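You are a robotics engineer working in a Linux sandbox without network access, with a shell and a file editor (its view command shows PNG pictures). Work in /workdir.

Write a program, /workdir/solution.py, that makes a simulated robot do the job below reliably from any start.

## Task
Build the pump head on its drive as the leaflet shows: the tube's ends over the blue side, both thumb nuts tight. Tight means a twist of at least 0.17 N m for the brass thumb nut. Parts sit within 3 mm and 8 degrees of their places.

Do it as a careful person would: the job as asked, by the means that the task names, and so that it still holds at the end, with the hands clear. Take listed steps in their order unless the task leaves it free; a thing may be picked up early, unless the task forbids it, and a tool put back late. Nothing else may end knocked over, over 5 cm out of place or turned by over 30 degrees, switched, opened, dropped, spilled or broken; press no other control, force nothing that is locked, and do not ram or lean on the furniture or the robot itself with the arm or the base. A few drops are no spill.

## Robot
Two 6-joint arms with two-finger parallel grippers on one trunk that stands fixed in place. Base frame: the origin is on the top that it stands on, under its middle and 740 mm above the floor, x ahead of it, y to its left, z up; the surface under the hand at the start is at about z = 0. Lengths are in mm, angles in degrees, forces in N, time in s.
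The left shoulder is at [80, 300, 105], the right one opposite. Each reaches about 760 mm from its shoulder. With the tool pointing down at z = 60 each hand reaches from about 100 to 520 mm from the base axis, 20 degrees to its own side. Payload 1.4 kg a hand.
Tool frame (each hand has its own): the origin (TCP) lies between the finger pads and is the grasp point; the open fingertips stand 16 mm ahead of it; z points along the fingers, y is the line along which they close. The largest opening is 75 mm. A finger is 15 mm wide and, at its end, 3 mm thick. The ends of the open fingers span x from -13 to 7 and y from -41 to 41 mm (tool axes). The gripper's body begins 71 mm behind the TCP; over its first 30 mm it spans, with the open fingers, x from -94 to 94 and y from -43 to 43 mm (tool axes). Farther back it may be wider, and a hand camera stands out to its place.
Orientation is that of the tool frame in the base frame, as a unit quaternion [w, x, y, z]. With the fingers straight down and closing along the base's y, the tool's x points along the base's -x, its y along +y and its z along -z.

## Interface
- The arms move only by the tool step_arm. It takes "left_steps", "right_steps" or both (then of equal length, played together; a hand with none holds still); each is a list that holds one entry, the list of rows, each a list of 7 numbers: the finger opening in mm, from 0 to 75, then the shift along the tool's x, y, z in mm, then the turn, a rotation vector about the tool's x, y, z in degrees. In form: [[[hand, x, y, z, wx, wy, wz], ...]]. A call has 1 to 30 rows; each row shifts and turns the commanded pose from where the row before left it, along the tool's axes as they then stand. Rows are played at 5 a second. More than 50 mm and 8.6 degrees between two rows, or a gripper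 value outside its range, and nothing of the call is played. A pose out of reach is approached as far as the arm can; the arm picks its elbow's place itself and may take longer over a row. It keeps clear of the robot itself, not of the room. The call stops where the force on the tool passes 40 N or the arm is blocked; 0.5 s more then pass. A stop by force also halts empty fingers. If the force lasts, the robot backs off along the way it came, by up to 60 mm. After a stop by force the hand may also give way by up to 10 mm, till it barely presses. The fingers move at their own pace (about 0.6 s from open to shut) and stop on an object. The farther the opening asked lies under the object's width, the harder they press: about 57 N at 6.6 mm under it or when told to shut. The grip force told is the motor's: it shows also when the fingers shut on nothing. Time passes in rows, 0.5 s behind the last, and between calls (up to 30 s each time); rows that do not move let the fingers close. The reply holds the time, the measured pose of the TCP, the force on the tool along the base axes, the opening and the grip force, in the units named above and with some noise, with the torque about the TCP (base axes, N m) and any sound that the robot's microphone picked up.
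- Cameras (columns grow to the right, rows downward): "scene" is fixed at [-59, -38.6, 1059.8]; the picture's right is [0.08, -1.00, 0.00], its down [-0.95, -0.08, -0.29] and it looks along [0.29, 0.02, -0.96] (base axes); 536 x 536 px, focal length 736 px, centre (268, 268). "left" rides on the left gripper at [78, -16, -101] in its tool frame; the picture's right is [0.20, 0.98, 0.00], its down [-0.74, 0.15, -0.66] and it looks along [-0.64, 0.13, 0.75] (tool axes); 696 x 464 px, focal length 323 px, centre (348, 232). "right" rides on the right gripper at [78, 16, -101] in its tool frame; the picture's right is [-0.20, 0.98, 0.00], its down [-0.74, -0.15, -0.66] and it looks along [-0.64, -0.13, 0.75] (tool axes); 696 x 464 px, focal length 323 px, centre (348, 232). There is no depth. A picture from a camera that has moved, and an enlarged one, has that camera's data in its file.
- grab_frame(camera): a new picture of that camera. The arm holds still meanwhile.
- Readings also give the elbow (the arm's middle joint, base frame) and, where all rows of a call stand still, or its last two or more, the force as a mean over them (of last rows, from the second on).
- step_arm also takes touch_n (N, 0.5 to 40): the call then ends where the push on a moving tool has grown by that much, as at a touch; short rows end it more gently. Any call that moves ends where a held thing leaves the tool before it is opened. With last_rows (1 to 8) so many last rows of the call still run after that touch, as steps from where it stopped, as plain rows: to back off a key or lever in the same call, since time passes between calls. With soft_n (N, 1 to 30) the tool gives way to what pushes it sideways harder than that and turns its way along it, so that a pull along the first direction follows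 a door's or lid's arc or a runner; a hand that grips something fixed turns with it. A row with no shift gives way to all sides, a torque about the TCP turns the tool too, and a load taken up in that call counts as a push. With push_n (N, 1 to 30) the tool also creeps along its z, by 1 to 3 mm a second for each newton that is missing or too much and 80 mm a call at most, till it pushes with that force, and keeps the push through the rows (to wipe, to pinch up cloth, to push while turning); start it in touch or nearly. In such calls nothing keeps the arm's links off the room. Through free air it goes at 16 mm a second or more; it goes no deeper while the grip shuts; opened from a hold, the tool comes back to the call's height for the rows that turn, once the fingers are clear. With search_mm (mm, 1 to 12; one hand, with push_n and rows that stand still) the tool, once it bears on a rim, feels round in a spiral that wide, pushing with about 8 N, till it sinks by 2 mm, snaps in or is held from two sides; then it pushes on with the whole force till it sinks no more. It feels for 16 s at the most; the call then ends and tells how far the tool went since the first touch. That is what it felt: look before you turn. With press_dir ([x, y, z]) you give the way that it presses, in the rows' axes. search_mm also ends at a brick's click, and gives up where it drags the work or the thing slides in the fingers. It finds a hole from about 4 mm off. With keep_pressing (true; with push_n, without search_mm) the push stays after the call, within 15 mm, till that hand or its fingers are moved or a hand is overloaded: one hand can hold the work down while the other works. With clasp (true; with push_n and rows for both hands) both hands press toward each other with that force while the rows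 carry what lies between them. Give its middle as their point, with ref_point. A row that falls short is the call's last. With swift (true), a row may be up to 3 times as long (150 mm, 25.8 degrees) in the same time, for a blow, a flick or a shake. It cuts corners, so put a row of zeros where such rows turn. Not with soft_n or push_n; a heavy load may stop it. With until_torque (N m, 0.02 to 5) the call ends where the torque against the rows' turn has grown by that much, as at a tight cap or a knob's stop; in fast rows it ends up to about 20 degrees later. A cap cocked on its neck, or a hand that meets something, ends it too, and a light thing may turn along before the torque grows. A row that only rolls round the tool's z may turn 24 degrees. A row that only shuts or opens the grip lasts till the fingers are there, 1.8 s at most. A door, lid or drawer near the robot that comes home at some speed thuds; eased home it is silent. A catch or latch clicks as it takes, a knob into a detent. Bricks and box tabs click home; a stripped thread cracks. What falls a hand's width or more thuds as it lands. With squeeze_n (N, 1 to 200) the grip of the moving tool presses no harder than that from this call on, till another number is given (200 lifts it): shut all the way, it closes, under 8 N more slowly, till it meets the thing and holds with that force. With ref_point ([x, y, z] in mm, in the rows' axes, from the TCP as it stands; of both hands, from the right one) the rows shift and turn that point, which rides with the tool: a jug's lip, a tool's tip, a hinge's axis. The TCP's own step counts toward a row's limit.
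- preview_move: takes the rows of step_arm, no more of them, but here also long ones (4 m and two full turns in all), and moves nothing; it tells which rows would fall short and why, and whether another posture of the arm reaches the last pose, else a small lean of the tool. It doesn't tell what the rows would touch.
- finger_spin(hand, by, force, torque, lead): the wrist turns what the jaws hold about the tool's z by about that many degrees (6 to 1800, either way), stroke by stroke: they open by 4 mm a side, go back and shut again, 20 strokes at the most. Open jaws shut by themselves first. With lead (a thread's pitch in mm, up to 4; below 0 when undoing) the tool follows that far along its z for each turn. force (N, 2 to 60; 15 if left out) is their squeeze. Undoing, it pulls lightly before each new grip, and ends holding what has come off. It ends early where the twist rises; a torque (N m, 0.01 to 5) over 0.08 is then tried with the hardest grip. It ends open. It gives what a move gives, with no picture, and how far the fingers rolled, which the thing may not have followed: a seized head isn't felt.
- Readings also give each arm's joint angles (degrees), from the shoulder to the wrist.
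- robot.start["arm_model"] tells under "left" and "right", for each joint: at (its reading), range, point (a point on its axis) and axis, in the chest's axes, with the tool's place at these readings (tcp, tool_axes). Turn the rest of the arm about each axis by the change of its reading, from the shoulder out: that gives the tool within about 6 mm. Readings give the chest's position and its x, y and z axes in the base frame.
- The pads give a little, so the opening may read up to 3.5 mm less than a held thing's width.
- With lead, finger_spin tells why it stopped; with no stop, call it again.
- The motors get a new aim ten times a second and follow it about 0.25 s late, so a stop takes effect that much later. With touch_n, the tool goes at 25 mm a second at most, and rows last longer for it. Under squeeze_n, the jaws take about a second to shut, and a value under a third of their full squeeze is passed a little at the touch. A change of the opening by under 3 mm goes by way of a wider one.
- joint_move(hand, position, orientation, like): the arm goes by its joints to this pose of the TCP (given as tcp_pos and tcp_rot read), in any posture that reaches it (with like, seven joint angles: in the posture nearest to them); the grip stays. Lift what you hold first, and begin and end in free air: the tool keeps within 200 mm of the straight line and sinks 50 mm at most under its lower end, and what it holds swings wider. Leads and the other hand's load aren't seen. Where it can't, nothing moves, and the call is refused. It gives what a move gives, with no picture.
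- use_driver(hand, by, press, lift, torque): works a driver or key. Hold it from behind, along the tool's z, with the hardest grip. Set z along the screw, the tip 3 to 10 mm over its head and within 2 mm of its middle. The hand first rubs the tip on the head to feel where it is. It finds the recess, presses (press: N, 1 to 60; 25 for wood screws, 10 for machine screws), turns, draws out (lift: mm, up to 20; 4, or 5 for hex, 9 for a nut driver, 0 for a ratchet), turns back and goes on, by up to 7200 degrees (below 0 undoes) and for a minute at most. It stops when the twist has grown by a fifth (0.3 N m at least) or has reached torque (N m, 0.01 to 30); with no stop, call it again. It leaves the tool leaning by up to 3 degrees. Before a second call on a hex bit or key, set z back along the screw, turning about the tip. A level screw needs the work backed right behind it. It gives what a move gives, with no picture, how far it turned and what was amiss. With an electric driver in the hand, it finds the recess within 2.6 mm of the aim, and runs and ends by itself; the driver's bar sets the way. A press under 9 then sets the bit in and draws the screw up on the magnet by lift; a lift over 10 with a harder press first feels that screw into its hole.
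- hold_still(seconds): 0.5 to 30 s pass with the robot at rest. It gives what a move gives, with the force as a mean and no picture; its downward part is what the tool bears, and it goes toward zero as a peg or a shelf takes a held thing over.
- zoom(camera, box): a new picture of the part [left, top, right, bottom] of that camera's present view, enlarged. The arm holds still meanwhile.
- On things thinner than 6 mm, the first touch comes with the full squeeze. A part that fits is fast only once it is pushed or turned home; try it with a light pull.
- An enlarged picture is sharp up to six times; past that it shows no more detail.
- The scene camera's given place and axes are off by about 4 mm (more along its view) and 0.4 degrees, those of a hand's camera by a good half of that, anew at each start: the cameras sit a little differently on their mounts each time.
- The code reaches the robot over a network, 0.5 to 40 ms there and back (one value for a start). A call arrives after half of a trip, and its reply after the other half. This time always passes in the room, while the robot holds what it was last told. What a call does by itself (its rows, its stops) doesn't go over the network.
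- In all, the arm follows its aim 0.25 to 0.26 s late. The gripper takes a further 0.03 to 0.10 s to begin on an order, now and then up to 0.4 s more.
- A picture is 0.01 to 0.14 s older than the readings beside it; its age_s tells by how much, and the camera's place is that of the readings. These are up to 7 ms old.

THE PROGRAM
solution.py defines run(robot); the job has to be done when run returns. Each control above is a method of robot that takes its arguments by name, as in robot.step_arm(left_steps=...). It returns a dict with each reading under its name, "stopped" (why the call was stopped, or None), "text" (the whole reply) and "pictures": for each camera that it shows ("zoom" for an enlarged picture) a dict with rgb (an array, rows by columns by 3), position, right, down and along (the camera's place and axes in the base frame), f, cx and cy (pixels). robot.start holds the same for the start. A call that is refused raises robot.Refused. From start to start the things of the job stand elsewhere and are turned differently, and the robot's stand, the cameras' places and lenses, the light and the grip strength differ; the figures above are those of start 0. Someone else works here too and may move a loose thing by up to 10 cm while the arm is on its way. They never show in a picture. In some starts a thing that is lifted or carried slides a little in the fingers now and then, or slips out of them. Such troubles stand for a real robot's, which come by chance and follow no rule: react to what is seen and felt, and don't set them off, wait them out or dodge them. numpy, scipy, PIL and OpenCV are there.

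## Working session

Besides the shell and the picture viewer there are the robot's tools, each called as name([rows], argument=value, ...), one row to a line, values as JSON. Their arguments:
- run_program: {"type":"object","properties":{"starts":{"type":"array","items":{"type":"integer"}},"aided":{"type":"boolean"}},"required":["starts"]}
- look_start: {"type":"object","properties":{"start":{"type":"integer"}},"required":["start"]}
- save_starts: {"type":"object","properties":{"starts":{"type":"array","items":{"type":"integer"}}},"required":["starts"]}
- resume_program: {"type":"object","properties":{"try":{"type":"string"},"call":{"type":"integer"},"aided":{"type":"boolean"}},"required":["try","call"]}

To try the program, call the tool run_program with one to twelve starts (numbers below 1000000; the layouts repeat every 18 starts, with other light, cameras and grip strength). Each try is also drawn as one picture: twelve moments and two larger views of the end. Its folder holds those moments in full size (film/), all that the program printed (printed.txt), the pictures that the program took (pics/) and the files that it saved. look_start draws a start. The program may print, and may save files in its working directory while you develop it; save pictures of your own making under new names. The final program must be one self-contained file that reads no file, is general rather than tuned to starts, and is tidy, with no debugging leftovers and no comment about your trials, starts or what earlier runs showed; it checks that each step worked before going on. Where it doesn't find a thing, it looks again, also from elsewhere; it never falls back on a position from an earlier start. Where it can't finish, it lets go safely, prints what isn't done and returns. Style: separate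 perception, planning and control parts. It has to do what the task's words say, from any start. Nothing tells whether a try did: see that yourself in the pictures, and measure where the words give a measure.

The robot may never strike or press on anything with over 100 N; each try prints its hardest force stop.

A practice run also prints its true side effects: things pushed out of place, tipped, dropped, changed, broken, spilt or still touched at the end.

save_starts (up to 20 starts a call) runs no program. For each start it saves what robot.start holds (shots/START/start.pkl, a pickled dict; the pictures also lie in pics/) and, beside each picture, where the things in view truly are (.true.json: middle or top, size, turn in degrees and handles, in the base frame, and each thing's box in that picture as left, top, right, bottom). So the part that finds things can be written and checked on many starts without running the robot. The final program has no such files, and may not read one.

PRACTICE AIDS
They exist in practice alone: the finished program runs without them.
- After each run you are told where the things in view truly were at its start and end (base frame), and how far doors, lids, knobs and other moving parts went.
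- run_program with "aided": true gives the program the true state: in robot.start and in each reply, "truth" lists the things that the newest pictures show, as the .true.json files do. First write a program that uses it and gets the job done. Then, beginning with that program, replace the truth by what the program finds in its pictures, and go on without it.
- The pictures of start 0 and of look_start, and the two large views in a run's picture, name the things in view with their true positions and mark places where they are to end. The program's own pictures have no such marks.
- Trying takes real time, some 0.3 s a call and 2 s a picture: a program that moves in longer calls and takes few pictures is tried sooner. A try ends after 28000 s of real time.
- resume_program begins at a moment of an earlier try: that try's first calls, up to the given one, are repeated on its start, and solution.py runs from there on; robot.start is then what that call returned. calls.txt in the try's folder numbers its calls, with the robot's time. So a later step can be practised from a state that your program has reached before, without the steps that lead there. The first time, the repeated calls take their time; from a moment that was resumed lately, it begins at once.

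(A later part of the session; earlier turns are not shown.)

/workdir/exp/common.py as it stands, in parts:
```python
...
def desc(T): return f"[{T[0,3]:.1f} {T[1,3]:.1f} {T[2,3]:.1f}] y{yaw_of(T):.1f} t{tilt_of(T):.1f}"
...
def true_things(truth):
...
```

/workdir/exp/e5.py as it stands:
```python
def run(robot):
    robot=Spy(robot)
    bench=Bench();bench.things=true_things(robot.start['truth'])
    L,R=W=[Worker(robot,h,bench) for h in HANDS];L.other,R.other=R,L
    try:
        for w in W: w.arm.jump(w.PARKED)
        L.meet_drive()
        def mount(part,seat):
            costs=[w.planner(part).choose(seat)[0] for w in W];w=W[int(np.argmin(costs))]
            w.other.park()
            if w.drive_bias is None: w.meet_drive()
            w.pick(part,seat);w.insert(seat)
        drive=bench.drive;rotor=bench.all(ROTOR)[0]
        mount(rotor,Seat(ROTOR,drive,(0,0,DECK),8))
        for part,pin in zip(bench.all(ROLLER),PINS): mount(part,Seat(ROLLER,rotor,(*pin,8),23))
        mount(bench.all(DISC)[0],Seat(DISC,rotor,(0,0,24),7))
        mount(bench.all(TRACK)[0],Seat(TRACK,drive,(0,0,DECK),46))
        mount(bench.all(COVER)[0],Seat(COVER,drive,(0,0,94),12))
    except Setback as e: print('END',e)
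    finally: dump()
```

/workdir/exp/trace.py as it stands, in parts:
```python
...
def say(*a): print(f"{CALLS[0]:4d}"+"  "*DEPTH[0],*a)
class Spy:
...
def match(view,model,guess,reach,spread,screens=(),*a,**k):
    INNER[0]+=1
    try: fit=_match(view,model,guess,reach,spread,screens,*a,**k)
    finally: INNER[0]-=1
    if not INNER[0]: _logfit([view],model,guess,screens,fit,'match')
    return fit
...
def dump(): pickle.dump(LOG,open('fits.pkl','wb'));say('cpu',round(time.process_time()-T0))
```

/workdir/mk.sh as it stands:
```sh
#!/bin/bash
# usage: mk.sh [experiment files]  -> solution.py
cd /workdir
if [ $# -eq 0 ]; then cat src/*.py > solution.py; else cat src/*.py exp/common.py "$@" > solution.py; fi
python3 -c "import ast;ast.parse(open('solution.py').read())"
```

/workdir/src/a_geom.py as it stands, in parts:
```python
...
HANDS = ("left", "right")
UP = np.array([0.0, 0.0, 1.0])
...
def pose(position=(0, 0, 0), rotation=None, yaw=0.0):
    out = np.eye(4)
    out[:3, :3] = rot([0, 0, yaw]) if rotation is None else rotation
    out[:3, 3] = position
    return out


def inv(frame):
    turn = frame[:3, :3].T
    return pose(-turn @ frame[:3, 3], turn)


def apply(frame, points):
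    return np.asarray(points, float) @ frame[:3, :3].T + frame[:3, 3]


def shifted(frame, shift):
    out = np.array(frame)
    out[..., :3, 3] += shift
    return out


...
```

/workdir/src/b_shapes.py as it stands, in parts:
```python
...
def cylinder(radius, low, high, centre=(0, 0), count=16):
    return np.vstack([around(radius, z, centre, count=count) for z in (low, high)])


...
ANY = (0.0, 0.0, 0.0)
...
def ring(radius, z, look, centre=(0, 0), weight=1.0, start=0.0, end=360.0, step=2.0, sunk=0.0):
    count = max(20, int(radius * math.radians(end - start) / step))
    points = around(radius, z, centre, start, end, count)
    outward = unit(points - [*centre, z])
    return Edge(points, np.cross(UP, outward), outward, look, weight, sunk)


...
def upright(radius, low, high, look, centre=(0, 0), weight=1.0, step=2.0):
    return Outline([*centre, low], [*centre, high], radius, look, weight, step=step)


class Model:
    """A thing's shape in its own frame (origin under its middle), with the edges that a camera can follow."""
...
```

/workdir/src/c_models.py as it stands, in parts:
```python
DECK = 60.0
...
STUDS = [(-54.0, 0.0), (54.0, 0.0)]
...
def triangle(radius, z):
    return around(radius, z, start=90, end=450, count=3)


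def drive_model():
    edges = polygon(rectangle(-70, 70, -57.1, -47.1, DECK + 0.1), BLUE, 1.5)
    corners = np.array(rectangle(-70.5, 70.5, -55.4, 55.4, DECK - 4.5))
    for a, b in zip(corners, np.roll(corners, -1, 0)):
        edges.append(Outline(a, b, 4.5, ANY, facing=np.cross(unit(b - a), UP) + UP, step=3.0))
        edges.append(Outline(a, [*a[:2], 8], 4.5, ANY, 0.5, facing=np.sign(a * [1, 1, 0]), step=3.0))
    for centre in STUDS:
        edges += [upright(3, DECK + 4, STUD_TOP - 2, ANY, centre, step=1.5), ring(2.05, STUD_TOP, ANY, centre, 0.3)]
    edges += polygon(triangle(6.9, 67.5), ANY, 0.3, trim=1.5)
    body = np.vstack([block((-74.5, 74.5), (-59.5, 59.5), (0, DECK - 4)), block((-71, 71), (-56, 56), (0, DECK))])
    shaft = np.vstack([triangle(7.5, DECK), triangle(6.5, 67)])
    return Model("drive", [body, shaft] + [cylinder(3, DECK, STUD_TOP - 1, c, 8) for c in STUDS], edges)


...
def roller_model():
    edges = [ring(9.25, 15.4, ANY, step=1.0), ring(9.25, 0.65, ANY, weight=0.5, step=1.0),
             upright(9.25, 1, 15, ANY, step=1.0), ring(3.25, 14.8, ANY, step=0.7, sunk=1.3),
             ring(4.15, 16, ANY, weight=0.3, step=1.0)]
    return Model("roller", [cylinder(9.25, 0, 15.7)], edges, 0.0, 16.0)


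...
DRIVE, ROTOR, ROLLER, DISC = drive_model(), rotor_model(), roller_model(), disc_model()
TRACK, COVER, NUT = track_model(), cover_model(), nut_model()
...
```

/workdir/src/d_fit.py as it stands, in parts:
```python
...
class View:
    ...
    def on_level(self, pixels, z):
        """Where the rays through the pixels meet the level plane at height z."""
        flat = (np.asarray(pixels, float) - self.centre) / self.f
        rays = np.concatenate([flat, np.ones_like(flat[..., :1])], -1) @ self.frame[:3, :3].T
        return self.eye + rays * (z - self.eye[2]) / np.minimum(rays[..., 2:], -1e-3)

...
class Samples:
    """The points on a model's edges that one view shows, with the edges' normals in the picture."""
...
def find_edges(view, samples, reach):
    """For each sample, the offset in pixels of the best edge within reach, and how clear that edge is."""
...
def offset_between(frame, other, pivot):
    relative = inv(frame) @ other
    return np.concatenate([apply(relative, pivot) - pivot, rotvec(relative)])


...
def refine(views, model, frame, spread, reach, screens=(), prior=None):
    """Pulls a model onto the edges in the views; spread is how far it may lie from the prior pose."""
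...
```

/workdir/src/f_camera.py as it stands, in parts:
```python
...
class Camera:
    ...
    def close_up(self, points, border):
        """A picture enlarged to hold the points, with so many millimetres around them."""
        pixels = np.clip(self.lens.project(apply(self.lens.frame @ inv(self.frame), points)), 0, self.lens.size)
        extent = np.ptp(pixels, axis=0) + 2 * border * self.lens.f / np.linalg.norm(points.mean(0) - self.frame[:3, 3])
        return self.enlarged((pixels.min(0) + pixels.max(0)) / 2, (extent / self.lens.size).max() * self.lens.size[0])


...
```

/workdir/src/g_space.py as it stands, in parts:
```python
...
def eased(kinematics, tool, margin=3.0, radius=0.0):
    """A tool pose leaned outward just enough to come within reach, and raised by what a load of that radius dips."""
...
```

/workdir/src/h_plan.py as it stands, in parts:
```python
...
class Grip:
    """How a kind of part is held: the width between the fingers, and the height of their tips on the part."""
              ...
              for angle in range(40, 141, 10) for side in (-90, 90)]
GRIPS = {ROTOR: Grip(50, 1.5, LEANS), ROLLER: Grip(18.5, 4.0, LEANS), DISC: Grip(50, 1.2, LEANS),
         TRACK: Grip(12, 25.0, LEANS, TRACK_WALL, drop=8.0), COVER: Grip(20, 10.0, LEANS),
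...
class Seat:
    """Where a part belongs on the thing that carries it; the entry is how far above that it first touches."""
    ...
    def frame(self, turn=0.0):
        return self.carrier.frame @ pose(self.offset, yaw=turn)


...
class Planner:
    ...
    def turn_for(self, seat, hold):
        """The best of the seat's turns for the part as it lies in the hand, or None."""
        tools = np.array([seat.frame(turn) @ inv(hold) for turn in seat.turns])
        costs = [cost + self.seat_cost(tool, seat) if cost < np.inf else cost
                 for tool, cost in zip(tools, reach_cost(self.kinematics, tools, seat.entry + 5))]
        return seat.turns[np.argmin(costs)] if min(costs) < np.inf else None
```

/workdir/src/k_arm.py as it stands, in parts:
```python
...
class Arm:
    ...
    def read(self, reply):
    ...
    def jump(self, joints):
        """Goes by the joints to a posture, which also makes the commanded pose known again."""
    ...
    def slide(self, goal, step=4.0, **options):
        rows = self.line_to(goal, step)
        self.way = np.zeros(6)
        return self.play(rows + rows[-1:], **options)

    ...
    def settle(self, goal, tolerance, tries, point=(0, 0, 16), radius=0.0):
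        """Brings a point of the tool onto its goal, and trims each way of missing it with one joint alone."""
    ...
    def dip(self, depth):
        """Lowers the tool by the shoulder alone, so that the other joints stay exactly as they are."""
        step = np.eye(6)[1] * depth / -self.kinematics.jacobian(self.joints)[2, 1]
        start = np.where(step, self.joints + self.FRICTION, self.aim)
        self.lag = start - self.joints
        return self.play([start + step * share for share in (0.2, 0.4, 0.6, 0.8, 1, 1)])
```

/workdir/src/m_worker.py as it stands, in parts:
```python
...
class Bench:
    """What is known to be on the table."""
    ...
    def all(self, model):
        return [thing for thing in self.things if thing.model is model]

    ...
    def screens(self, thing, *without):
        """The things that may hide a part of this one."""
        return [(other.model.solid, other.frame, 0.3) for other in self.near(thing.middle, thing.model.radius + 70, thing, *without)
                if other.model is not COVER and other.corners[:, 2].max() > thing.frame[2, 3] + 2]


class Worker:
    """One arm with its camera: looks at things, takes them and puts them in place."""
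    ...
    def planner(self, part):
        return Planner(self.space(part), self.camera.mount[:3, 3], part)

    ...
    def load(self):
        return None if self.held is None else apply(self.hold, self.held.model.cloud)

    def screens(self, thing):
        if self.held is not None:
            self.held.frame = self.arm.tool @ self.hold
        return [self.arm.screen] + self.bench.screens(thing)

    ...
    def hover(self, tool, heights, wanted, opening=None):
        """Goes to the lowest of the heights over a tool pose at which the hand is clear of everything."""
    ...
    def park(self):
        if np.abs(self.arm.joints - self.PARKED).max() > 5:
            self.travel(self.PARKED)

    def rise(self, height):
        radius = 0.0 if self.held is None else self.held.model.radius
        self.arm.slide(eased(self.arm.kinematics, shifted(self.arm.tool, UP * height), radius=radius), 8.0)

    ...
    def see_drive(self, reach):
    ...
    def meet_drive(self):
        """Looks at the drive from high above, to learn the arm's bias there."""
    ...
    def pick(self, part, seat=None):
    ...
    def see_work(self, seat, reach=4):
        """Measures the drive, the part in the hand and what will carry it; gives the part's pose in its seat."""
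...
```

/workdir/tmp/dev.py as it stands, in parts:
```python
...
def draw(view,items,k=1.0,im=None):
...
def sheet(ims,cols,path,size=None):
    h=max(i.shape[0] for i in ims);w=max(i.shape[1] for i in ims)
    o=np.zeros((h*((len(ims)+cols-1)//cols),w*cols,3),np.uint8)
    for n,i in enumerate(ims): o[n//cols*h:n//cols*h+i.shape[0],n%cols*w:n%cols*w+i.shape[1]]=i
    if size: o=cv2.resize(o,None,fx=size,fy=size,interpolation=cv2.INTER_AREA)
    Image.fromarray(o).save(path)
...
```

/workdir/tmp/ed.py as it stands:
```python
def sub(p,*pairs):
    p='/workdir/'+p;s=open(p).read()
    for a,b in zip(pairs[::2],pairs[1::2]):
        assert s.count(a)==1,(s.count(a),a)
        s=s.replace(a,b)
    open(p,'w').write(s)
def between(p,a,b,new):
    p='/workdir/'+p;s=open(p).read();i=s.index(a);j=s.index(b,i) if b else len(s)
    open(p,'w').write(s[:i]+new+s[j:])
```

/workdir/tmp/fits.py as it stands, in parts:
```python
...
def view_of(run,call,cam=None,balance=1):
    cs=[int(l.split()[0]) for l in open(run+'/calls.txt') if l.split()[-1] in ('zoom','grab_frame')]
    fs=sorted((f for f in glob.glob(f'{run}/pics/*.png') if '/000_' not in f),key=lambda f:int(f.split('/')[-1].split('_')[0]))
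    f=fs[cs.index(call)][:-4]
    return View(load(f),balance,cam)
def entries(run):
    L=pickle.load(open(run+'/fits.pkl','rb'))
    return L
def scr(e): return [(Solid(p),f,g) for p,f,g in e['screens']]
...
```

View /workdir/tmp/a.png

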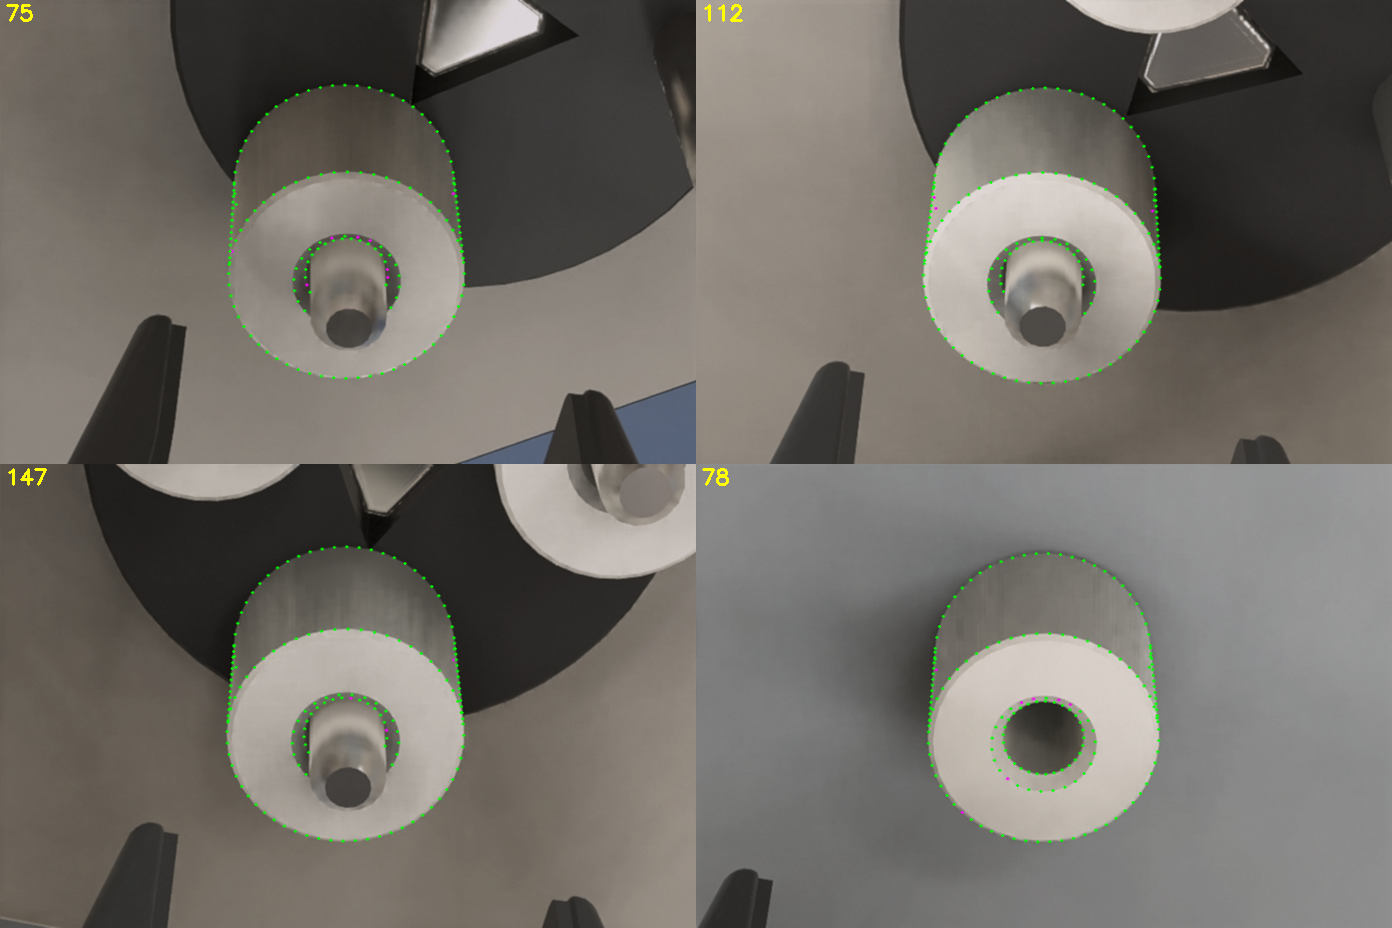

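```bash
cd /workdir; python3 - <<'E'
import json,glob
d=json.load(open(glob.glob(f'shots/6/pics/*scene*.true.json')[0]))
print(d.keys())
for t in d[list(d)[-1]] if not 'things' in d else d['things']:
    if 'cloth' not in t['name']: print({k:v for k,v in t.items() if k not in('box',)})
E
cat tmp/calib.py; cat tmp/param_models.py | head -60
```

```text
dict_keys(['time_s', 'things'])
{'name': 'spare pump drive', 'centre': [169.0, 106.0, 53.0], 'size': [150.0, 120.0, 106.0], 'yaw': -172.0, 'tilt': 0, 'foot_top_z': [0.0, 106.0]}
{'name': 'pump rotor', 'centre': [474.0, 327.0, 16.0], 'size': [50.0, 50.0, 31.0], 'yaw': -71.0, 'tilt': 0, 'foot_top_z': [0.0, 31.0]}
{'name': 'pump roller', 'centre': [205.0, 213.0, 8.0], 'size': [18.0, 19.0, 16.0], 'yaw': 141.0, 'tilt': 0, 'foot_top_z': [0.0, 16.0]}
{'name': 'pump roller', 'centre': [450.0, 250.0, 8.0], 'size': [18.0, 19.0, 16.0], 'yaw': -178.0, 'tilt': 0, 'foot_top_z': [0.0, 16.0]}
{'name': 'pump roller', 'centre': [443.0, 99.0, 8.0], 'size': [18.0, 19.0, 16.0], 'yaw': 34.0, 'tilt': 0, 'foot_top_z': [0.0, 16.0]}
{'name': 'roller keeper disc', 'centre': [351.0, 281.0, 18.0], 'size': [50.0, 50.0, 8.0], 'yaw': -117.0, 'tilt': 0, 'foot_top_z': [14.0, 22.0]}
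{'name': 'tube track', 'centre': [299.0, -230.0, 23.0], 'size': [127.0, 103.0, 34.0], 'yaw': 175.0, 'tilt': 0, 'foot_top_z': [6.0, 40.0]}
{'name': 'pump head cover', 'centre': [211.0, -355.0, 12.0], 'size': [132.0, 80.0, 23.0], 'yaw': -159.0, 'tilt': 0, 'foot_top_z': [0.0, 23.0]}
{'name': 'brass thumb nut', 'centre': [333.0, 172.0, 8.0], 'size': [25.0, 25.0, 15.0], 'yaw': 130.0, 'tilt': 0, 'foot_top_z': [0.0, 15.0]}
{'name': 'brass thumb nut', 'centre': [364.0, 70.0, 8.0], 'size': [25.0, 25.0, 15.0], 'yaw': -145.0, 'tilt': 0, 'foot_top_z': [0.0, 15.0]}
{'name': 'rotor parts board', 'centre': [325.0, 332.0, 8.0], 'size': [190.0, 160.0, 15.0], 'yaw': -97.0, 'tilt': 0, 'foot_top_z': [0.0, 15.0]}
{'name': 'pump housing board', 'centre': [323.0, -196.0, 8.0], 'size': [200.0, 250.0, 16.0], 'yaw': -93.0, 'tilt': 0, 'foot_top_z': [0.0, 16.0]}
{'name': 'pump leaflet', 'centre': [619.0, 97.0, 133.0], 'size': [420.0, 193.0, 265.0], 'yaw': -89.0, 'tilt': 0, 'foot_top_z': [0.0, 265.0]}
exec(open('/workdir/tmp/dev.py').read())
import inspect
def calibrate(fn,shots,free,iters=6,P=None,reach=1.0,verbose=True):
    """shots: list of dict(views, frame, scr)"""
    P=dict({k:v.default for k,v in inspect.signature(fn).parameters.items()},**(P or {}))
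    for it in range(iters):
        m=fn(**P);ms=[fn(**{**P,k:P[k]+1e-3}) for k in free];pivot=UP*m.height*.6
        H=np.eye(len(free))*1.0;g=np.zeros(len(free));res={};sc=[]
        for s in shots:
            f=refine(s['views'],m,s['frame'],[10,10,10,8,8,10],reach if it<3 else .5,s['scr']);s['frame']=f.frame;sc.append(f.score);s['score']=f.score
            A=[];B=[];r=[];w=[]
            for v in s['views']:
                S=Samples(v,m,f.frame,s['scr'])
                if not len(S.points): continue
                k=v.scale(f.frame[:3,3]);span=max((reach*.7 if it<3 else .35)*k,2)
                o,c=find_edges(v,S,span);eye=apply(inv(f.frame),v.eye)
                cols=[]
                for m2 in ms:
                    pts=np.vstack([e.seen_from(eye)[0] for e in m2.edges])
                    if len(pts)!=sum(len(e.seen_from(eye)[0]) for e in m.edges): cols.append(np.zeros(len(o)));continue
                    d=((v.project(apply(f.frame,pts[S.index]))-S.pixels)*S.normals).sum(1)/1e-3
                    cols.append(np.where(np.abs(d)<200,d,0))
                A.append(slopes(v,f.frame,S,pivot));B.append(np.array(cols).T);r.append(o);w.append(S.weights*c/(1+(o/(span/2))**2)**2)
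                for gi,oo,cc in zip(S.group,o,c): res.setdefault(gi,[]).append((oo/k,cc))
            A,B,r,w=map(np.concatenate,(A,B,r,w))
            N=A.T@(A*w[:,None])+np.eye(6)*1e-2;C=A.T@(B*w[:,None])
            H+=B.T@(B*w[:,None])-C.T@np.linalg.solve(N,C);g+=B.T@(w*r)-C.T@np.linalg.solve(N,A.T@(w*r))
        d=np.linalg.solve(H,g)
        for k,x in zip(free,d): P[k]+=np.clip(x*1.0,-.6,.6)
    print(fn.__name__,' '.join(f'{k}={P[k]:.2f}±{e:.2f}' for k,e in zip(free,np.sqrt(np.diag(np.linalg.inv(H))))),'scores',np.round(sc,2))
    if verbose: print('   per edge',' '.join(f"{gi}:{np.median([a for a,c in v if c>.5] or [0]):.2f}/{np.mean([c for a,c in v]):.1f}" for gi,v in sorted(res.items())))
    return fn(**P)


DECK = 60.0
STUD_TOP = 106.0
STUDS = [(-54.0, 0.0), (54.0, 0.0)]
PINS = [tuple(p[:2]) for p in around(18.0, 0, start=90, end=450, count=3)]


def drive_model(deck=DECK, round_=3.0, x=75.0, y=60.0, sx=70.0, s0=-58.0, s1=-48.0, sz=60.2, stud=3.0, sp=54.0, top=106.0, flat=2.0, shaft=7.0, sh=68.0):
    edges = polygon(rectangle(-sx, sx, s0, s1, sz), BLUE, 1.5)
    corners = np.array(rectangle(round_ - x, x - round_, round_ - y, y - round_, deck - round_))
    for a, b in zip(corners, np.roll(corners, -1, 0)):
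        edges.append(Outline(a, b, round_, ANY, facing=np.cross(unit(b - a), UP) + UP, step=3.0))
        edges.append(Outline(a, [*a[:2], 8], round_, ANY, 0.5, facing=np.sign(a * [1, 1, 0]), step=3.0))
    for centre in [(-sp,0),(sp,0)]:
        edges += [upright(stud, deck + 4, top - 2, ANY, centre, step=1.5), ring(flat, top, ANY, centre, 0.3)]
    edges += polygon(around(shaft, sh, start=90, end=450, count=3), ANY, 0.3, trim=1.5)
    body = np.vstack([block((-74, 74), (-59, 59), (0, deck - 2)), block((-73, 73), (-58, 58), (0, deck))])
    return Model("drive", [body, around(7,60,start=90,end=450,count=3).tolist()+around(6,67,start=90,end=450,count=3).tolist()] + [cylinder(3, deck, STUD_TOP-1, c, 8) for c in STUDS], edges)


def rotor_model(r=25.0, h=8.0, hr=7.6, lr=0.4, pin=3.0, top=31.0, tri=8.5, pr=18.0, tip=1.8):
    edges = [ring(r, hr, DARK), ring(r, lr, DARK), upright(r, 0.5, h - 0.5, DARK)]
    edges += polygon(around(tri, h, start=90, end=450, count=3), ANY, step=1.0)
    for centre in [tuple(p[:2]) for p in around(pr, 0, start=90, end=450, count=3)]:
        edges += [upright(pin, h + 2, top - 3, ANY, centre, step=1.5), ring(tip, top, LIGHT, centre, 0.4)]
    return Model("rotor", [cylinder(25, 0, h-0.3)] + [cylinder(3, h, top - 2, c, 8) for c in PINS], edges, 120.0)


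def roller_model(r=9.25, h=16.0, hr=15.6, lr=0.4, bore=3.3, bz=14.8, mouth=4.5):
    edges = [ring(r, hr, LIGHT, step=1.0), ring(r, lr, ANY, weight=0.5, step=1.0), upright(r, 1, h - 1, ANY, step=1.0),
             ring(bore, bz, DARK, step=0.7, sunk=1.3), ring(mouth, h, DARK, weight=0.3, step=1.0)]
    return Model("roller", [cylinder(r, 0, h - 0.3)], edges, 0.0)


def disc_model(r=25.0, h=8.0, hr=7.4, lr=0.6, bore=3.4, bz=6.8, mouth=4.5, pr=18.0):
    edges = [ring(r, hr, RED), ring(r, lr, RED), upright(r, 0.5, h - 0.5, RED)]
    for centre in [tuple(p[:2]) for p in around(pr, 0, start=90, end=450, count=3)]:
        edges += [ring(bore, bz, DARK, centre, sunk=1.3), ring(mouth, h, DARK, centre, 0.4)]
    return Model("disc", [cylinder(r, 0, h - 0.4)], edges, 120.0)


def track_model(outer=44.5, inner=32.5, h=34.0, low=0.0, boss=9.5, bore=3.5, sp=54.0, end=40.0):
    edges = [ring(outer, h, ANY, start=-end, end=180 + end), ring(inner, h, ANY, start=-end, end=180 + end),
             ring(outer, low, GREEN, weight=0.5, start=-end, end=180 + end)]
    for angle in (-end, 180 + end):
        a, b = (around(r, h, start=angle, end=angle, count=1)[0] for r in (inner + 1, outer - 1))
        edges.append(line(a, b, (0, -1, 0), ANY))
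    for centre in [(-sp,0),(sp,0)]:
        edges += [ring(boss, h, ANY, centre), ring(bore, h, DARK, centre), upright(boss, 1, h - 1, ANY, centre, 0.5)]
    steps = np.linspace(-end, 180 + end, 14)
    pieces = [np.vstack([around(r, z, start=a, end=b, count=2) for r in (inner + 0.5, outer) for z in (0, h)])
              for a, b in zip(steps, steps[1:])]
    pieces += [cylinder(boss, 0, h, c, 12) for c in STUDS]
    pieces += [block((x - 4, x + 4), (-59, -22), (12, 20)) for x in (-27, 27)]
    return Model("track", pieces, edges)


def cover_model(x=66.0, y=40.0, t=5.0, knob=10.0, h=23.0, hr=22.0, lr=11.0, bore=3.5, sp=54.0):
    edges = polygon(rectangle(-x, x, -y, y, t), ANY, step=3.0, trim=5) + polygon(rectangle(-x, x, -y, y, 0), ANY, step=3.0, trim=5)
```

```bash
cd /workdir; cat > tmp/t1.py <<'E'
import sys
sys.argv=['x']
exec(open('/workdir/tmp/fits.py').read())
run='runs/014_start6';L=entries(run)
from scipy.optimize import least_squares
ims=[]
for call,rc in ((75,70),(112,107),(147,142)):
    e=[e for e in L if e['call']==call][-1];v=view_of(run,call,e['cam'],e['balance'])
    rotor=[x for x in L if x['call']==rc and x['model']=='rotor'][-1]['frame']
    f=refine([v],ROTOR,rotor,[3,3,3,1,1,3],1.5,[(ROLLER.solid,e['frame'],0.5)]+[s for s in scr(e) if len(s[0].pieces)!=4])
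    print('rotor moved',offset_between(rotor,f.frame,UP*10),f.score,f.count,f.doubt)
    print(' roller in rotor',apply(inv(f.frame),e['frame'][:3,3]),'eye',apply(inv(e['guess']),v.eye), 'f',v.f)
    seat=e['guess']
    S=Samples(v,ROLLER,e['frame'],scr(e));o,c=find_edges(v,S,3);px=S.pixels+o[:,None]*S.normals
    for g,name in ((0,'top'),(1,'low'),(3,'bore'),(4,'mouth')):
        p=px[(S.group==g)&(c>.5)]
        def res(x):
            w=apply(inv(seat),v.on_level(p,seat[2,3]+x[0]));return np.hypot(w[:,0]-x[2],w[:,1]-x[3])-x[1]
        z0={0:15.4,1:.65,3:14.8,4:16}[g]
        r=least_squares(lambda x:np.r_[res([z0,*x])],[9,0,0],loss='soft_l1',f_scale=.1)
        print('  ',name,z0,r.x.round(2),len(p))
    ims.append(draw(v,[(ROTOR,rotor,[(ROLLER.solid,e['frame'],0.5)]),(ROLLER,seat)]))
sheet(ims,2,'tmp/a.png')
E
python3 tmp/t1.py
```

```text
rotor moved [ 0.03 -0.18  0.17  0.05 -0.22 -0.42] 0.9620734635654858 77 [0.17 0.2  0.5  0.35 0.46 0.83]
 roller in rotor [ 1.49 16.24 12.18] eye [ 11.03  81.24 152.62] f 1935.9
   top 15.4 [ 9.56 -0.09 -0.02] 58
   low 0.65 [ 9.58 -0.09  0.15] 32
   bore 14.8 [ 3.28 -0.1   0.09] 18
   mouth 16 [ 4.37 -0.07  0.09] 19
rotor moved [-0.07 -0.13 -0.34  0.52 -0.01  0.21] 0.9209929148938971 66 [0.19 0.26 0.65 0.48 0.46 0.97]
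 roller in rotor [-15.2   -6.83  12.61] eye [ 77.24  -2.03 154.6 ] f 1937.6
   top 15.4 [ 9.53 -0.49  0.16] 58
   low 0.65 [ 9.57 -0.24  0.24] 31
   bore 14.8 [ 3.29 -0.41  0.17] 18
   mouth 16 [ 4.36 -0.42  0.16] 19
rotor moved [-0.03  0.01 -0.18  0.06  0.21 -0.08] 0.7987049546556497 71 [0.39 0.12 0.76 0.36 0.29 0.42]
 roller in rotor [13.27 -8.42 12.34] eye [-51.67  56.51 155.37] f 1935.9
   top 15.4 [ 9.52 -0.22 -0.05] 58
   low 0.65 [ 9.56 -0.32  0.09] 32
   bore 14.8 [ 3.28 -0.3  -0.02] 18
   mouth 16 [ 4.36 -0.26 -0.  ] 19
```

View /workdir/tmp/a.png

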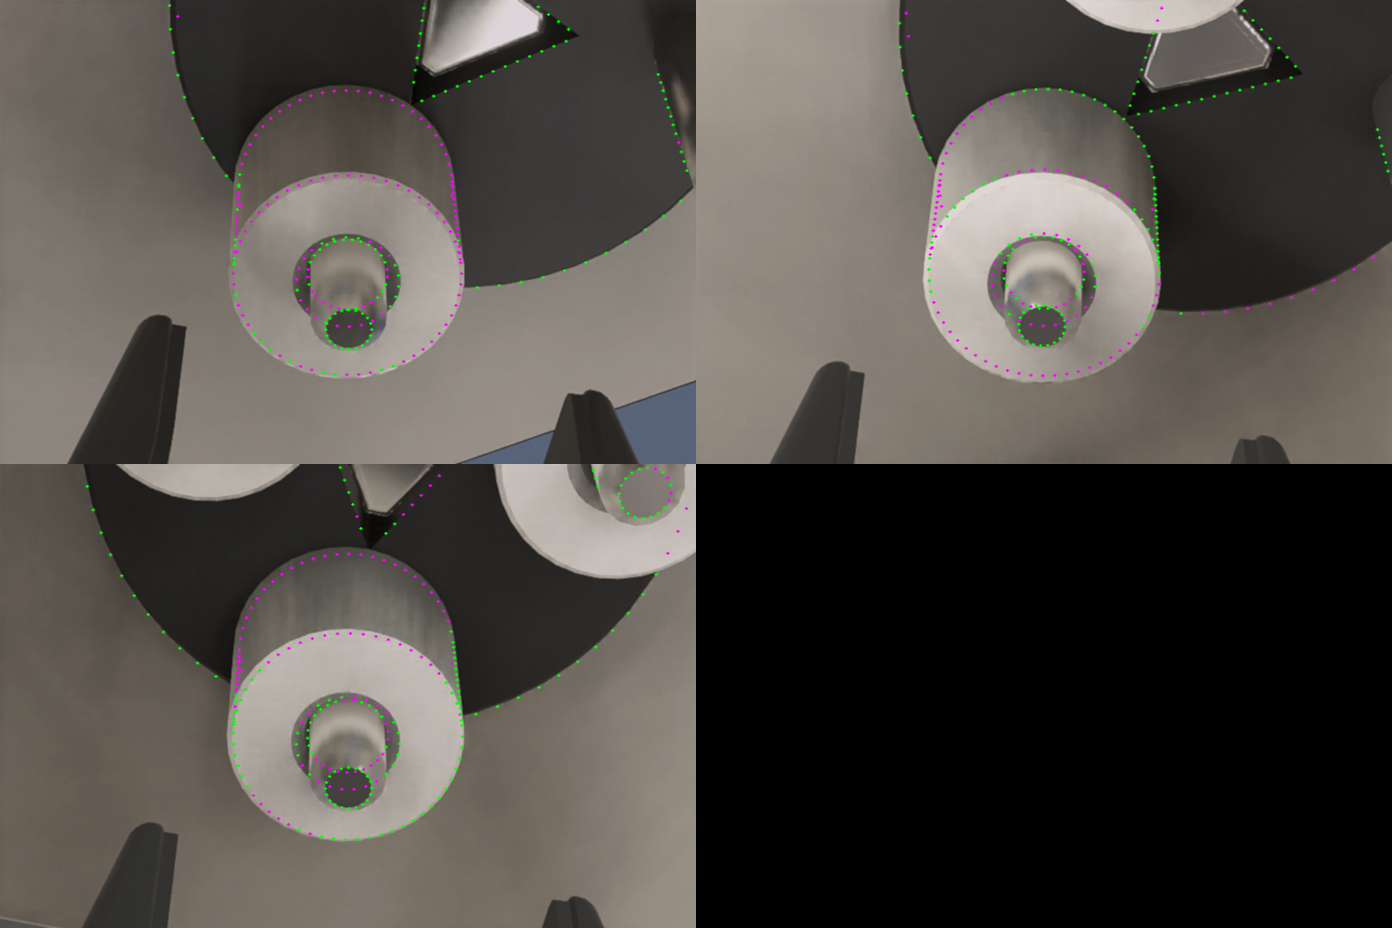

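```bash
cd /workdir; python3 - <<'E'
exec(open('tmp/ed.py').read())
sub('src/c_models.py','''DECK = 60.0
STUD_TOP = 106.0''','''DECK = 58.0
STUD_TOP = DECK + 46''','triangle(6.9, 67.5)','triangle(6.9, DECK + 7.5)','triangle(6.5, 67)','triangle(6.5, DECK + 7)',
'''    edges = [ring(9.25, 15.4, ANY, step=1.0), ring(9.25, 0.65, ANY, weight=0.5, step=1.0),
             upright(9.25, 1, 15, ANY, step=1.0), ring(3.25, 14.8, ANY, step=0.7, sunk=1.3),
             ring(4.15, 16, ANY, weight=0.3, step=1.0)]
    return Model("roller", [cylinder(9.25, 0, 15.7)], edges, 0.0, 16.0)''',
'''    edges = [ring(9.53, 15.4, ANY, step=1.0), ring(9.53, 0.55, ANY, weight=0.5, step=1.0),
             upright(9.53, 1, 15, ANY, step=1.0), ring(3.28, 14.8, ANY, step=0.7, sunk=1.3),
             ring(4.35, 16, ANY, weight=0.3, step=1.0)]
    return Model("roller", [cylinder(9.5, 0, 15.7)], edges, 0.0, 16.0)''')
sub('src/h_plan.py','Grip(18.5, 4.0','Grip(19, 4.0')
sub('exp/e5.py','(0,0,94)','(0,0,DECK+34)')
E
cat > exp/e7.py <<'E'
def run(robot):
    first=pickle.load(open('/workdir/shots/6/start.pkl','rb'))
    print(list(robot.start))
    robot=Spy(robot);robot.start=first
    bench=Bench();bench.things=true_things(first['pictures']['scene'].get('truth') or __import__('json').load(open(__import__('glob').glob('/workdir/shots/6/pics/*scene*.true.json')[0]))['things'])
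    drive=bench.drive
    for m,off in ((ROTOR,(0,0,DECK)),(DISC,(0,0,DECK+24)),(TRACK,(0,0,DECK)),(COVER,(0,0,DECK+34))):
        t=bench.all(m)[0];t.frame=drive.frame@pose(off);t.mounted=True
    bench.things=[t for t in bench.things if t.model is not ROLLER]
    L,R=W=[Worker(robot,h,bench) for h in HANDS];L.other,R.other=R,L
    r=robot.hold_still(seconds=0.5)
    try:
        for w in W: w.arm.read(r);w.arm.aim=w.arm.joints;w.arm.jump(w.arm.joints)
        R.arm.opening=28;R.rise(30);R.park();L.meet_drive()
        part=bench.all(NUT)[0];seat=Seat(NUT,drive,(*STUDS[0],DECK+39),7)
        self=L;arm=L.arm
        L.pick(part,seat)
        arm.kinematics.bias = self.drive_bias
        turn = self.planner(part).turn_for(seat, self.hold)
        def tool_at(height):
            return shifted(seat.frame(turn), UP * height) @ inv(self.hold)
        def line_up(tolerance, tries):
            arm.settle(tool_at(seat.entry + 4), tolerance, tries, self.hold[:3, 3], 0)
        self.hover(tool_at(STUD_TOP - seat.frame()[2, 3]), (20, 35), 15)
        self.see_work(seat, 15)
        arm.slide(eased(arm.kinematics, tool_at(seat.entry + 10), 0.0, part.model.radius), 8.0)
        line_up(0.8, 2)
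        self.see_work(seat)
        line_up(0.35, 6)
        self.see_work(seat)
        arm.dip(apply(inv(seat.frame()) @ arm.tool, self.hold[:3, 3])[2] - seat.entry + 5)
        place = self.see_work(seat)
        for by in (180,360,1080,1080):
            q0=arm.joints
            r=robot.finger_spin(hand='left',by=by,force=15,torque=0.25,lead=1.0)
            arm.read(r);say('q',q0,arm.joints,r['time'],r['left_wrist_force'],r['left_grip_width'])
            self.held=None
            self.see_drive(4)
            fit=match(self.camera.close_up(part.corners,8),NUT,part.frame,5,[3,3,4,3,3,10],self.screens(part),(0,4.5,9,13.5),(-3,0,3))
            part.frame=fit.frame;say('nut',desc(inv(seat.frame())@part.frame),'tool',desc(inv(seat.frame())@arm.tool))
    except Setback as e: print('END',e)
    finally: dump()
E
./mk.sh exp/trace.py exp/e7.py; tail -3 runs/014_start6/calls.txt
```

```text
254 291.9 s step_arm
255 292.0 s zoom
256 292.1 s zoom
```

resume_program(try="014_start6", call=256, aided=true)

```text
start 6: the program ran to its end; ended at 598 s after 55 calls; force stops 0; side effects: pump cover is still touched; picture: runs/015_start6/film.png
truly, at the start (base frame, mm): spare pump drive middle [169.0, 106.0, 53.0], turned -172.0 degrees; pump rotor middle [474.0, 327.0, 16.0], turned -71.0 degrees; pump roller middle [205.0, 213.0, 8.0], turned 141.0 degrees; pump roller middle [450.0, 250.0, 8.0], turned -178.0 degrees; pump roller middle [443.0, 99.0, 8.0], turned 34.0 degrees; roller keeper disc middle [351.0, 281.0, 18.0], turned -117.0 degrees; tube track middle [299.0, -230.0, 23.0], turned 175.0 degrees; pump head cover middle [211.0, -355.0, 12.0], turned -159.0 degrees; brass thumb nut middle [333.0, 172.0, 8.0], turned 130.0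 degrees; brass thumb nut middle [364.0, 70.0, 8.0], turned -145.0 degrees; rotor parts board middle [325.0, 332.0, 8.0], turned -97.0 degrees; pump housing board middle [323.0, -196.0, 8.0], turned -93.0 degrees; white spill cloth middle [339.0, 558.0, 18.0], its own corners [[412.0, 577.0, 3.0], [294.0, 517.0, 3.0], [215.0, 623.0, 3.0], [455.0, 621.0, 3.0]], 45% lying open; yellow spill cloth middle [526.0, 534.0, 21.0], its own corners [[548.0, 569.0, 3.0], [513.0, 638.0, 14.0], [442.0, 504.0, 3.0], [577.0, 412.0, 3.0]], 36% lying open; pump leaflet middle [619.0, 97.0, 133.0], turned -89.0 degrees
truly, at the end (base frame, mm): spare pump drive middle [169.0, 106.0, 53.0], turned -172.0 degrees; pump rotor middle [169.0, 107.0, 74.0], turned -52.0 degrees; pump roller middle [183.0, 118.0, 74.0], turned 172.0 degrees; roller keeper disc middle [169.0, 107.0, 86.0], turned -172.0 degrees; tube track middle [168.0, 112.0, 75.0], turned -172.0 degrees; pump head cover middle [170.0, 105.0, 105.0], turned 8.0 degrees; brass thumb nut middle [222.0, 114.0, 109.0], turned 48.0 degrees; brass thumb nut middle [364.0, 70.0, 8.0], turned -145.0 degrees; rotor parts board middle [325.0, 332.0, 8.0], turned -97.0 degrees; pump housing board middle [323.0, -196.0, 8.0], turned -93.0 degrees; pump leaflet middle [620.0, 97.0, 133.0], turned -90.0 degrees
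40 l see_held -> hold [ 1.96 -0.17 23.72] axis [ -0.28   0.69 -57.3 ] width 23.5
  40 l see_work -> [0.4 -0.7 11.4] y-75.2 t0.5 lag [ 0.4   0.53 -0.06 -0.11  0.02  0.26] F [0.3, 1.4, -1.7]
  42   refine drive s0.76 n100 pic42 moved [-0.3 -0.2 -0.6 -0.1  0.  -0.2]
  42 l register -> bias [ 0.58  0.61 -0.49  0.53  1.71  2.45]
  43   refine nut s0.81 n114 pic43 moved [-0.   0.   0.1 -0.2  0.7  0.1]
  43 l see_held -> hold [ 1.86 -0.19 23.66] axis [  0.43   0.74 -57.29] width 23.5
  43 l see_work -> [0.6 0.8 6.2] y-75.1 t0.6 lag [0.24 1.56 0.03 0.07 0.07 0.37] F [-0.4, 2.6, 3.1]
  44 >> finger_spin ['time: 402.8', 'fingers rolled: 160.0', 'strokes: 4']
  44 q [49.01  4.91 99.03 76.28 89.39 -0.54] [ 59.24  -3.12 108.79  76.61  88.91 -87.07] 402.8 [1.2, -1.0, 1.5] 74.8
  45   refine drive s0.92 n177 pic45 moved [-1.4  0.2  0.6  0.5  1.4 -0.1]
  45 l register -> bias [-0.18  1.69 -1.21  1.22  0.64  1.71]
  46   match nut s0.86 n152 pic46 moved [-0.8 -1.6 -0.4  1.  -0.7 10.9]
  46 nut [-1.0 1.1 5.8] y-64.2 t1.4 tool [0.4 1.8 21.6] y-148.7 t176.0
  47 >> finger_spin ['time: 466.5', 'fingers rolled: 29.0', 'strokes: 2']
  47 q [ 59.24  -3.12 108.79  76.61  88.91 -87.07] [ 59.67  -4.49 110.85  77.57  89.58 -91.61] 466.5 [-0.5, 0.5, 1.3] 74.9
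  48   refine drive s0.79 n151 pic48 moved [-0.4  0.7 -0.3  0.2 -0.5  0.1]
  48 l register -> bias [ 0.36  1.53 -1.13  1.32  1.16  2.16]
  49   match nut s0.83 n153 pic49 moved [ 0.1  0.2  0.4 -0.3 -0.   7.9]
  49 nut [-0.9 1.1 6.3] y-56.3 t1.3 tool [4.7 -7.4 19.9] y-173.3 t174.3
  50 >> finger_spin ['time: 531.3', 'fingers rolled: 63.0', 'strokes: 2']
  50 q [ 59.67  -4.49 110.85  77.57  89.58 -91.61] [ 59.77  -4.01 109.46  76.34  89.53 -89.85] 531.3 [0.3, -1.0, 0.9] 74.8
  51   refine drive s0.92 n179 pic51 moved [ 0.3 -0.8  0.3 -0.2  0.6 -0.1]
  51 l register -> bias [-0.25  1.75 -1.26  1.24  0.52  1.57]
  52   match nut s0.89 n152 pic52 moved [-0.1 -0.3 -0.9  0.5 -0.2 11.1]
  52 nut [-1.1 1.1 5.3] y-45.2 t1.6 tool [0.5 2.6 22.5] y-160.8 t176.5
  53 >> finger_spin ['time: 598.3', 'fingers rolled: 184.0', 'strokes: 3']
  53 q [ 59.77  -4.01 109.46  76.34  89.53 -89.85] [ 59.21  -3.56 110.16  75.76  89.05 -86.98] 598.3 [-0.3, -1.3, 0.9] 75.0
  54   refine drive s0.92 n169 pic54 moved [-0.3  0.7 -0.5  0.2 -0.1  0.2]
  54 l register -> bias [-0.1   1.73 -1.34  1.46  0.67  1.57]
  55   match nut s0.87 n154 pic55 moved [ 0.   0.   0.  -0.2  0.1 15.2]
  55 nut [-1.1 1.1 5.4] y-30.0 t1.5 tool [1.3 -1.0 18.0] y-154.1 t175.8
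  55 cpu 4
```

```bash
cd /workdir; cut -c1-200 runs/015_start6/printed.txt | head -60; cat runs/015_start6/calls.txt | tail -20; python3 tmp/fits.py 015_start6 45,46,49,55 2>&1 | tail -3; ls runs/015_start6 runs/015_start6/pics | head -60
```

```text
['stopped', 'text', 'time', 'left_tcp_pos', 'left_tcp_rot', 'left_wrist_force', 'left_ft_torque', 'left_grip_width', 'left_grasp_force', 'left_joint angles', 'left_elbow', 'right_tcp_pos', 'right_tcp_
   5 r travel -> q [ -8. -28.  99.  82.  90.  -0.] at [ 235. -323.  237.]
   5 l meet_drive ()
   6   l travel -> q [61. -1. 97. 84. 90. -0.] at [167. 108. 165.]
   7     match drive s0.84 n245 pic7 moved [ 0.3  1.1 -1.8  0.2  0.6 -1.4]
   7   l register -> bias [-0.89  0.36 -0.69  0.71 -0.48  0.52]
   8     match fingertips s0.90 n80 pic8 moved [ 0.8  1.  -3.   0.  -0.  -0.1]
   9     refine drive s0.81 n240 pic9 moved [ 0.7  1.1 -2.8 -0.1  0.2 -0. ]
   9   l register -> bias [-1.35  0.29 -1.27  1.36 -0.7   0.07]
   9 l pick (nut[333.0 172.0 0.5] y130.0 t0.0 seat[-54.   0.  97.])
   9    choose -> 1.0 2.1 lean 0 cpu 1
  10   l travel -> q [ 27.  16. 101.  62.  90.  -4.] at [333. 171.  62.]
  11     match nut s0.92 n150 pic11 moved [ 0.8 -2.7  3.5  1.5  1.7  1.7]
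  12     refine nut s0.91 n150 pic12 moved [-0.1 -0.2 -0.5  0.4 -1.3  0.1]
  12     refine nut s0.91 n150 pic12 moved [-0.1 -0.2 -0.5  0.3 -1.3 -4.4]
  12     refine nut s0.90 n152 pic12 moved [-0.1 -0.1 -0.5  0.1 -1.3  9.1]
  12     refine nut s0.90 n152 pic12 moved [-0.1 -0.1 -0.5  0.  -1.4  4.6]
  12     match nut s0.83 n91 pic11 moved [ 0.4  1.   0.6  0.4 -0.2  1.4]
  12     match rotor board s0.70 n84 pic11 moved [ 1.1 -2.  -1.6 -0.6  0.1  1.1]
  12    choose -> 1.0 2.4 lean 0 cpu 2
  14   l settle -> miss [-1.57  1.29 -3.32] rot [ 0.21  0.36 -0.19]
  15     refine nut s0.83 n152 pic15 moved [-0.2  0.1  0.1 -0.1  0.1 -0. ]
  18   l settle -> miss [-0.67  1.01 -2.53] rot [-0.03  0.1  -0.06]
  22     refine nut s0.13 n115 pic22 moved [ 0.4 -0.4 -0.3  0.5  1.3  0.9]
  22     match nut s0.63 n115 pic22 moved [ 1.9  0.8 -3.1  0.9 -0.   0.2]
  22   l see_held -> hold [ 2.07 -0.22 23.58] axis [ -0.31   0.82 -57.29] width 23.5
  23 l travel -> q [50.  4. 96. 79. 91.  2.] at [224. 111. 151.]
  24   match drive s0.74 n143 pic24 moved [ 0.5 -0.8  4.5  1.8  0.2 -0.4]
  24 l register -> bias [-0.74  2.37 -2.17  1.79  0.1   1.05]
  25   refine nut s0.64 n115 pic25 moved [-0.1 -0.1 -0.2  0.  -0.   0.1]
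  25   match nut s0.64 n115 pic25 moved [-0.  -0.  -0.1  0.1 -0.1  0.1]
  25 l see_held -> hold [ 1.97 -0.2  23.74] axis [ -0.34   0.85 -57.29] width 23.5
  25 l see_work -> [-0.6 3.7 25.2] y-74.7 t1.1 lag [ 0.12  0.34  0.45 -0.21  0.41  0.25] F [0.6, -0.2, 0.3]
  29 l settle -> miss [-1.45  0.79 -1.44] rot [ 0.21  0.29 -0.12]
  30   refine drive s0.78 n104 pic30 moved [-0.4  0.6  2.5 -0.4 -2.2  0.1]
  30 l register -> bias [ 0.68  0.48 -0.27  0.35  1.76  2.33]
  31   refine nut s0.65 n115 pic31 moved [ 0.   0.   0.  -0.1 -0.   0. ]
  31   match nut s0.66 n115 pic31 moved [-0.  -0.  -0.  -0.1  0.   0. ]
  31 l see_held -> hold [ 1.92 -0.18 23.78] axis [ -0.28   0.79 -57.29] width 23.5
  31 l see_work -> [3.8 -1.9 9.0] y-75.2 t2.0 lag [ 0.17  0.73  0.28 -0.92  0.43  0.33] F [-0.7, 0.7, 2.2]
  38 l settle -> miss [-1.22  0.6   0.47] rot [ 0.13 -0.42 -0.31]
  39   refine drive s0.77 n98 pic39 moved [ 0.5 -0.   0.1  0.1  0.  -0. ]
  39 l register -> bias [ 0.64  0.7  -0.45  0.45  1.8   2.3 ]
  40   refine nut s0.66 n115 pic40 moved [ 0.   0.   0.1 -0.1 -0.   0.1]
  40   match nut s0.66 n115 pic40 moved [ 0.   0.   0.  -0.1 -0.   0.1]
  40 l see_held -> hold [ 1.96 -0.17 23.72] axis [ -0.28   0.69 -57.3 ] width 23.5
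  40 l see_work -> [0.4 -0.7 11.4] y-75.2 t0.5 lag [ 0.4   0.53 -0.06 -0.11  0.02  0.26] F [0.3, 1.4, -1.7]
  42   refine drive s0.76 n100 pic42 moved [-0.3 -0.2 -0.6 -0.1  0.  -0.2]
  42 l register -> bias [ 0.58  0.61 -0.49  0.53  1.71  2.45]
  43   refine nut s0.81 n114 pic43 moved [-0.   0.   0.1 -0.2  0.7  0.1]
  43 l see_held -> hold [ 1.86 -0.19 23.66] axis [  0.43   0.74 -57.29] width 23.5
  43 l see_work -> [0.6 0.8 6.2] y-75.1 t0.6 lag [0.24 1.56 0.03 0.07 0.07 0.37] F [-0.4, 2.6, 3.1]
  44 >> finger_spin ['time: 402.8', 'fingers rolled: 160.0', 'strokes: 4']
  44 q [49.01  4.91 99.03 76.28 89.39 -0.54] [ 59.24  -3.12 108.79  76.61  88.91 -87.07] 402.8 [1.2, -1.0, 1.5] 74.8
  45   refine drive s0.92 n177 pic45 moved [-1.4  0.2  0.6  0.5  1.4 -0.1]
  45 l register -> bias [-0.18  1.69 -1.21  1.22  0.64  1.71]
  46   match nut s0.86 n152 pic46 moved [-0.8 -1.6 -0.4  1.  -0.7 10.9]
  46 nut [-1.0 1.1 5.8] y-64.2 t1.4 tool [0.4 1.8 21.6] y-148.7 t176.0
  47 >> finger_spin ['time: 466.5', 'fingers rolled: 29.0', 'strokes: 2']
  47 q [ 59.24  -3.12 108.79  76.61  88.91 -87.07] [ 59.67  -4.49 110.85  77.57  89.58 -91.61] 466.5 [-0.5, 0.5, 1.3] 74.9
292 336.2 s step_arm
293 337.8 s step_arm
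294 339.3 s step_arm
295 339.4 s zoom
296 339.5 s zoom
297 341.3 s step_arm
298 341.4 s zoom
299 341.5 s zoom
300 402.8 s finger_spin
301 402.9 s zoom
302 402.9 s zoom
303 466.5 s finger_spin
304 466.5 s zoom
305 466.6 s zoom
306 531.3 s finger_spin
307 531.3 s zoom
308 531.4 s zoom
309 598.3 s finger_spin
310 598.3 s zoom
311 598.4 s zoom
    f=fs[cs.index(call)][:-4]
         ~~~~~~~~^^^^^^
ValueError: 46 is not in list
runs/015_start6:
calls.txt
film
film.png
fits.pkl
pics
printed.txt
solution.py

runs/015_start6/pics:
291_zoom.json
291_zoom.png
299_zoom.json
299_zoom.png
300_zoom.json
300_zoom.png
301_zoom.json
301_zoom.png
303_left.json
303_left.png
304_zoom.json
304_zoom.png
307_zoom.json
307_zoom.png
315_zoom.json
315_zoom.png
317_zoom.json
317_zoom.png
318_zoom.json
318_zoom.png
323_zoom.json
323_zoom.png
324_zoom.json
324_zoom.png
333_zoom.json
333_zoom.png
334_zoom.json
334_zoom.png
336_zoom.json
336_zoom.png
337_zoom.json
337_zoom.png
340_zoom.json
340_zoom.png
341_zoom.json
341_zoom.png
344_zoom.json
344_zoom.png
345_zoom.json
345_zoom.png
348_zoom.json
348_zoom.png
349_zoom.json
349_zoom.png
352_zoom.json
352_zoom.png
353_zoom.json
353_zoom.png
```

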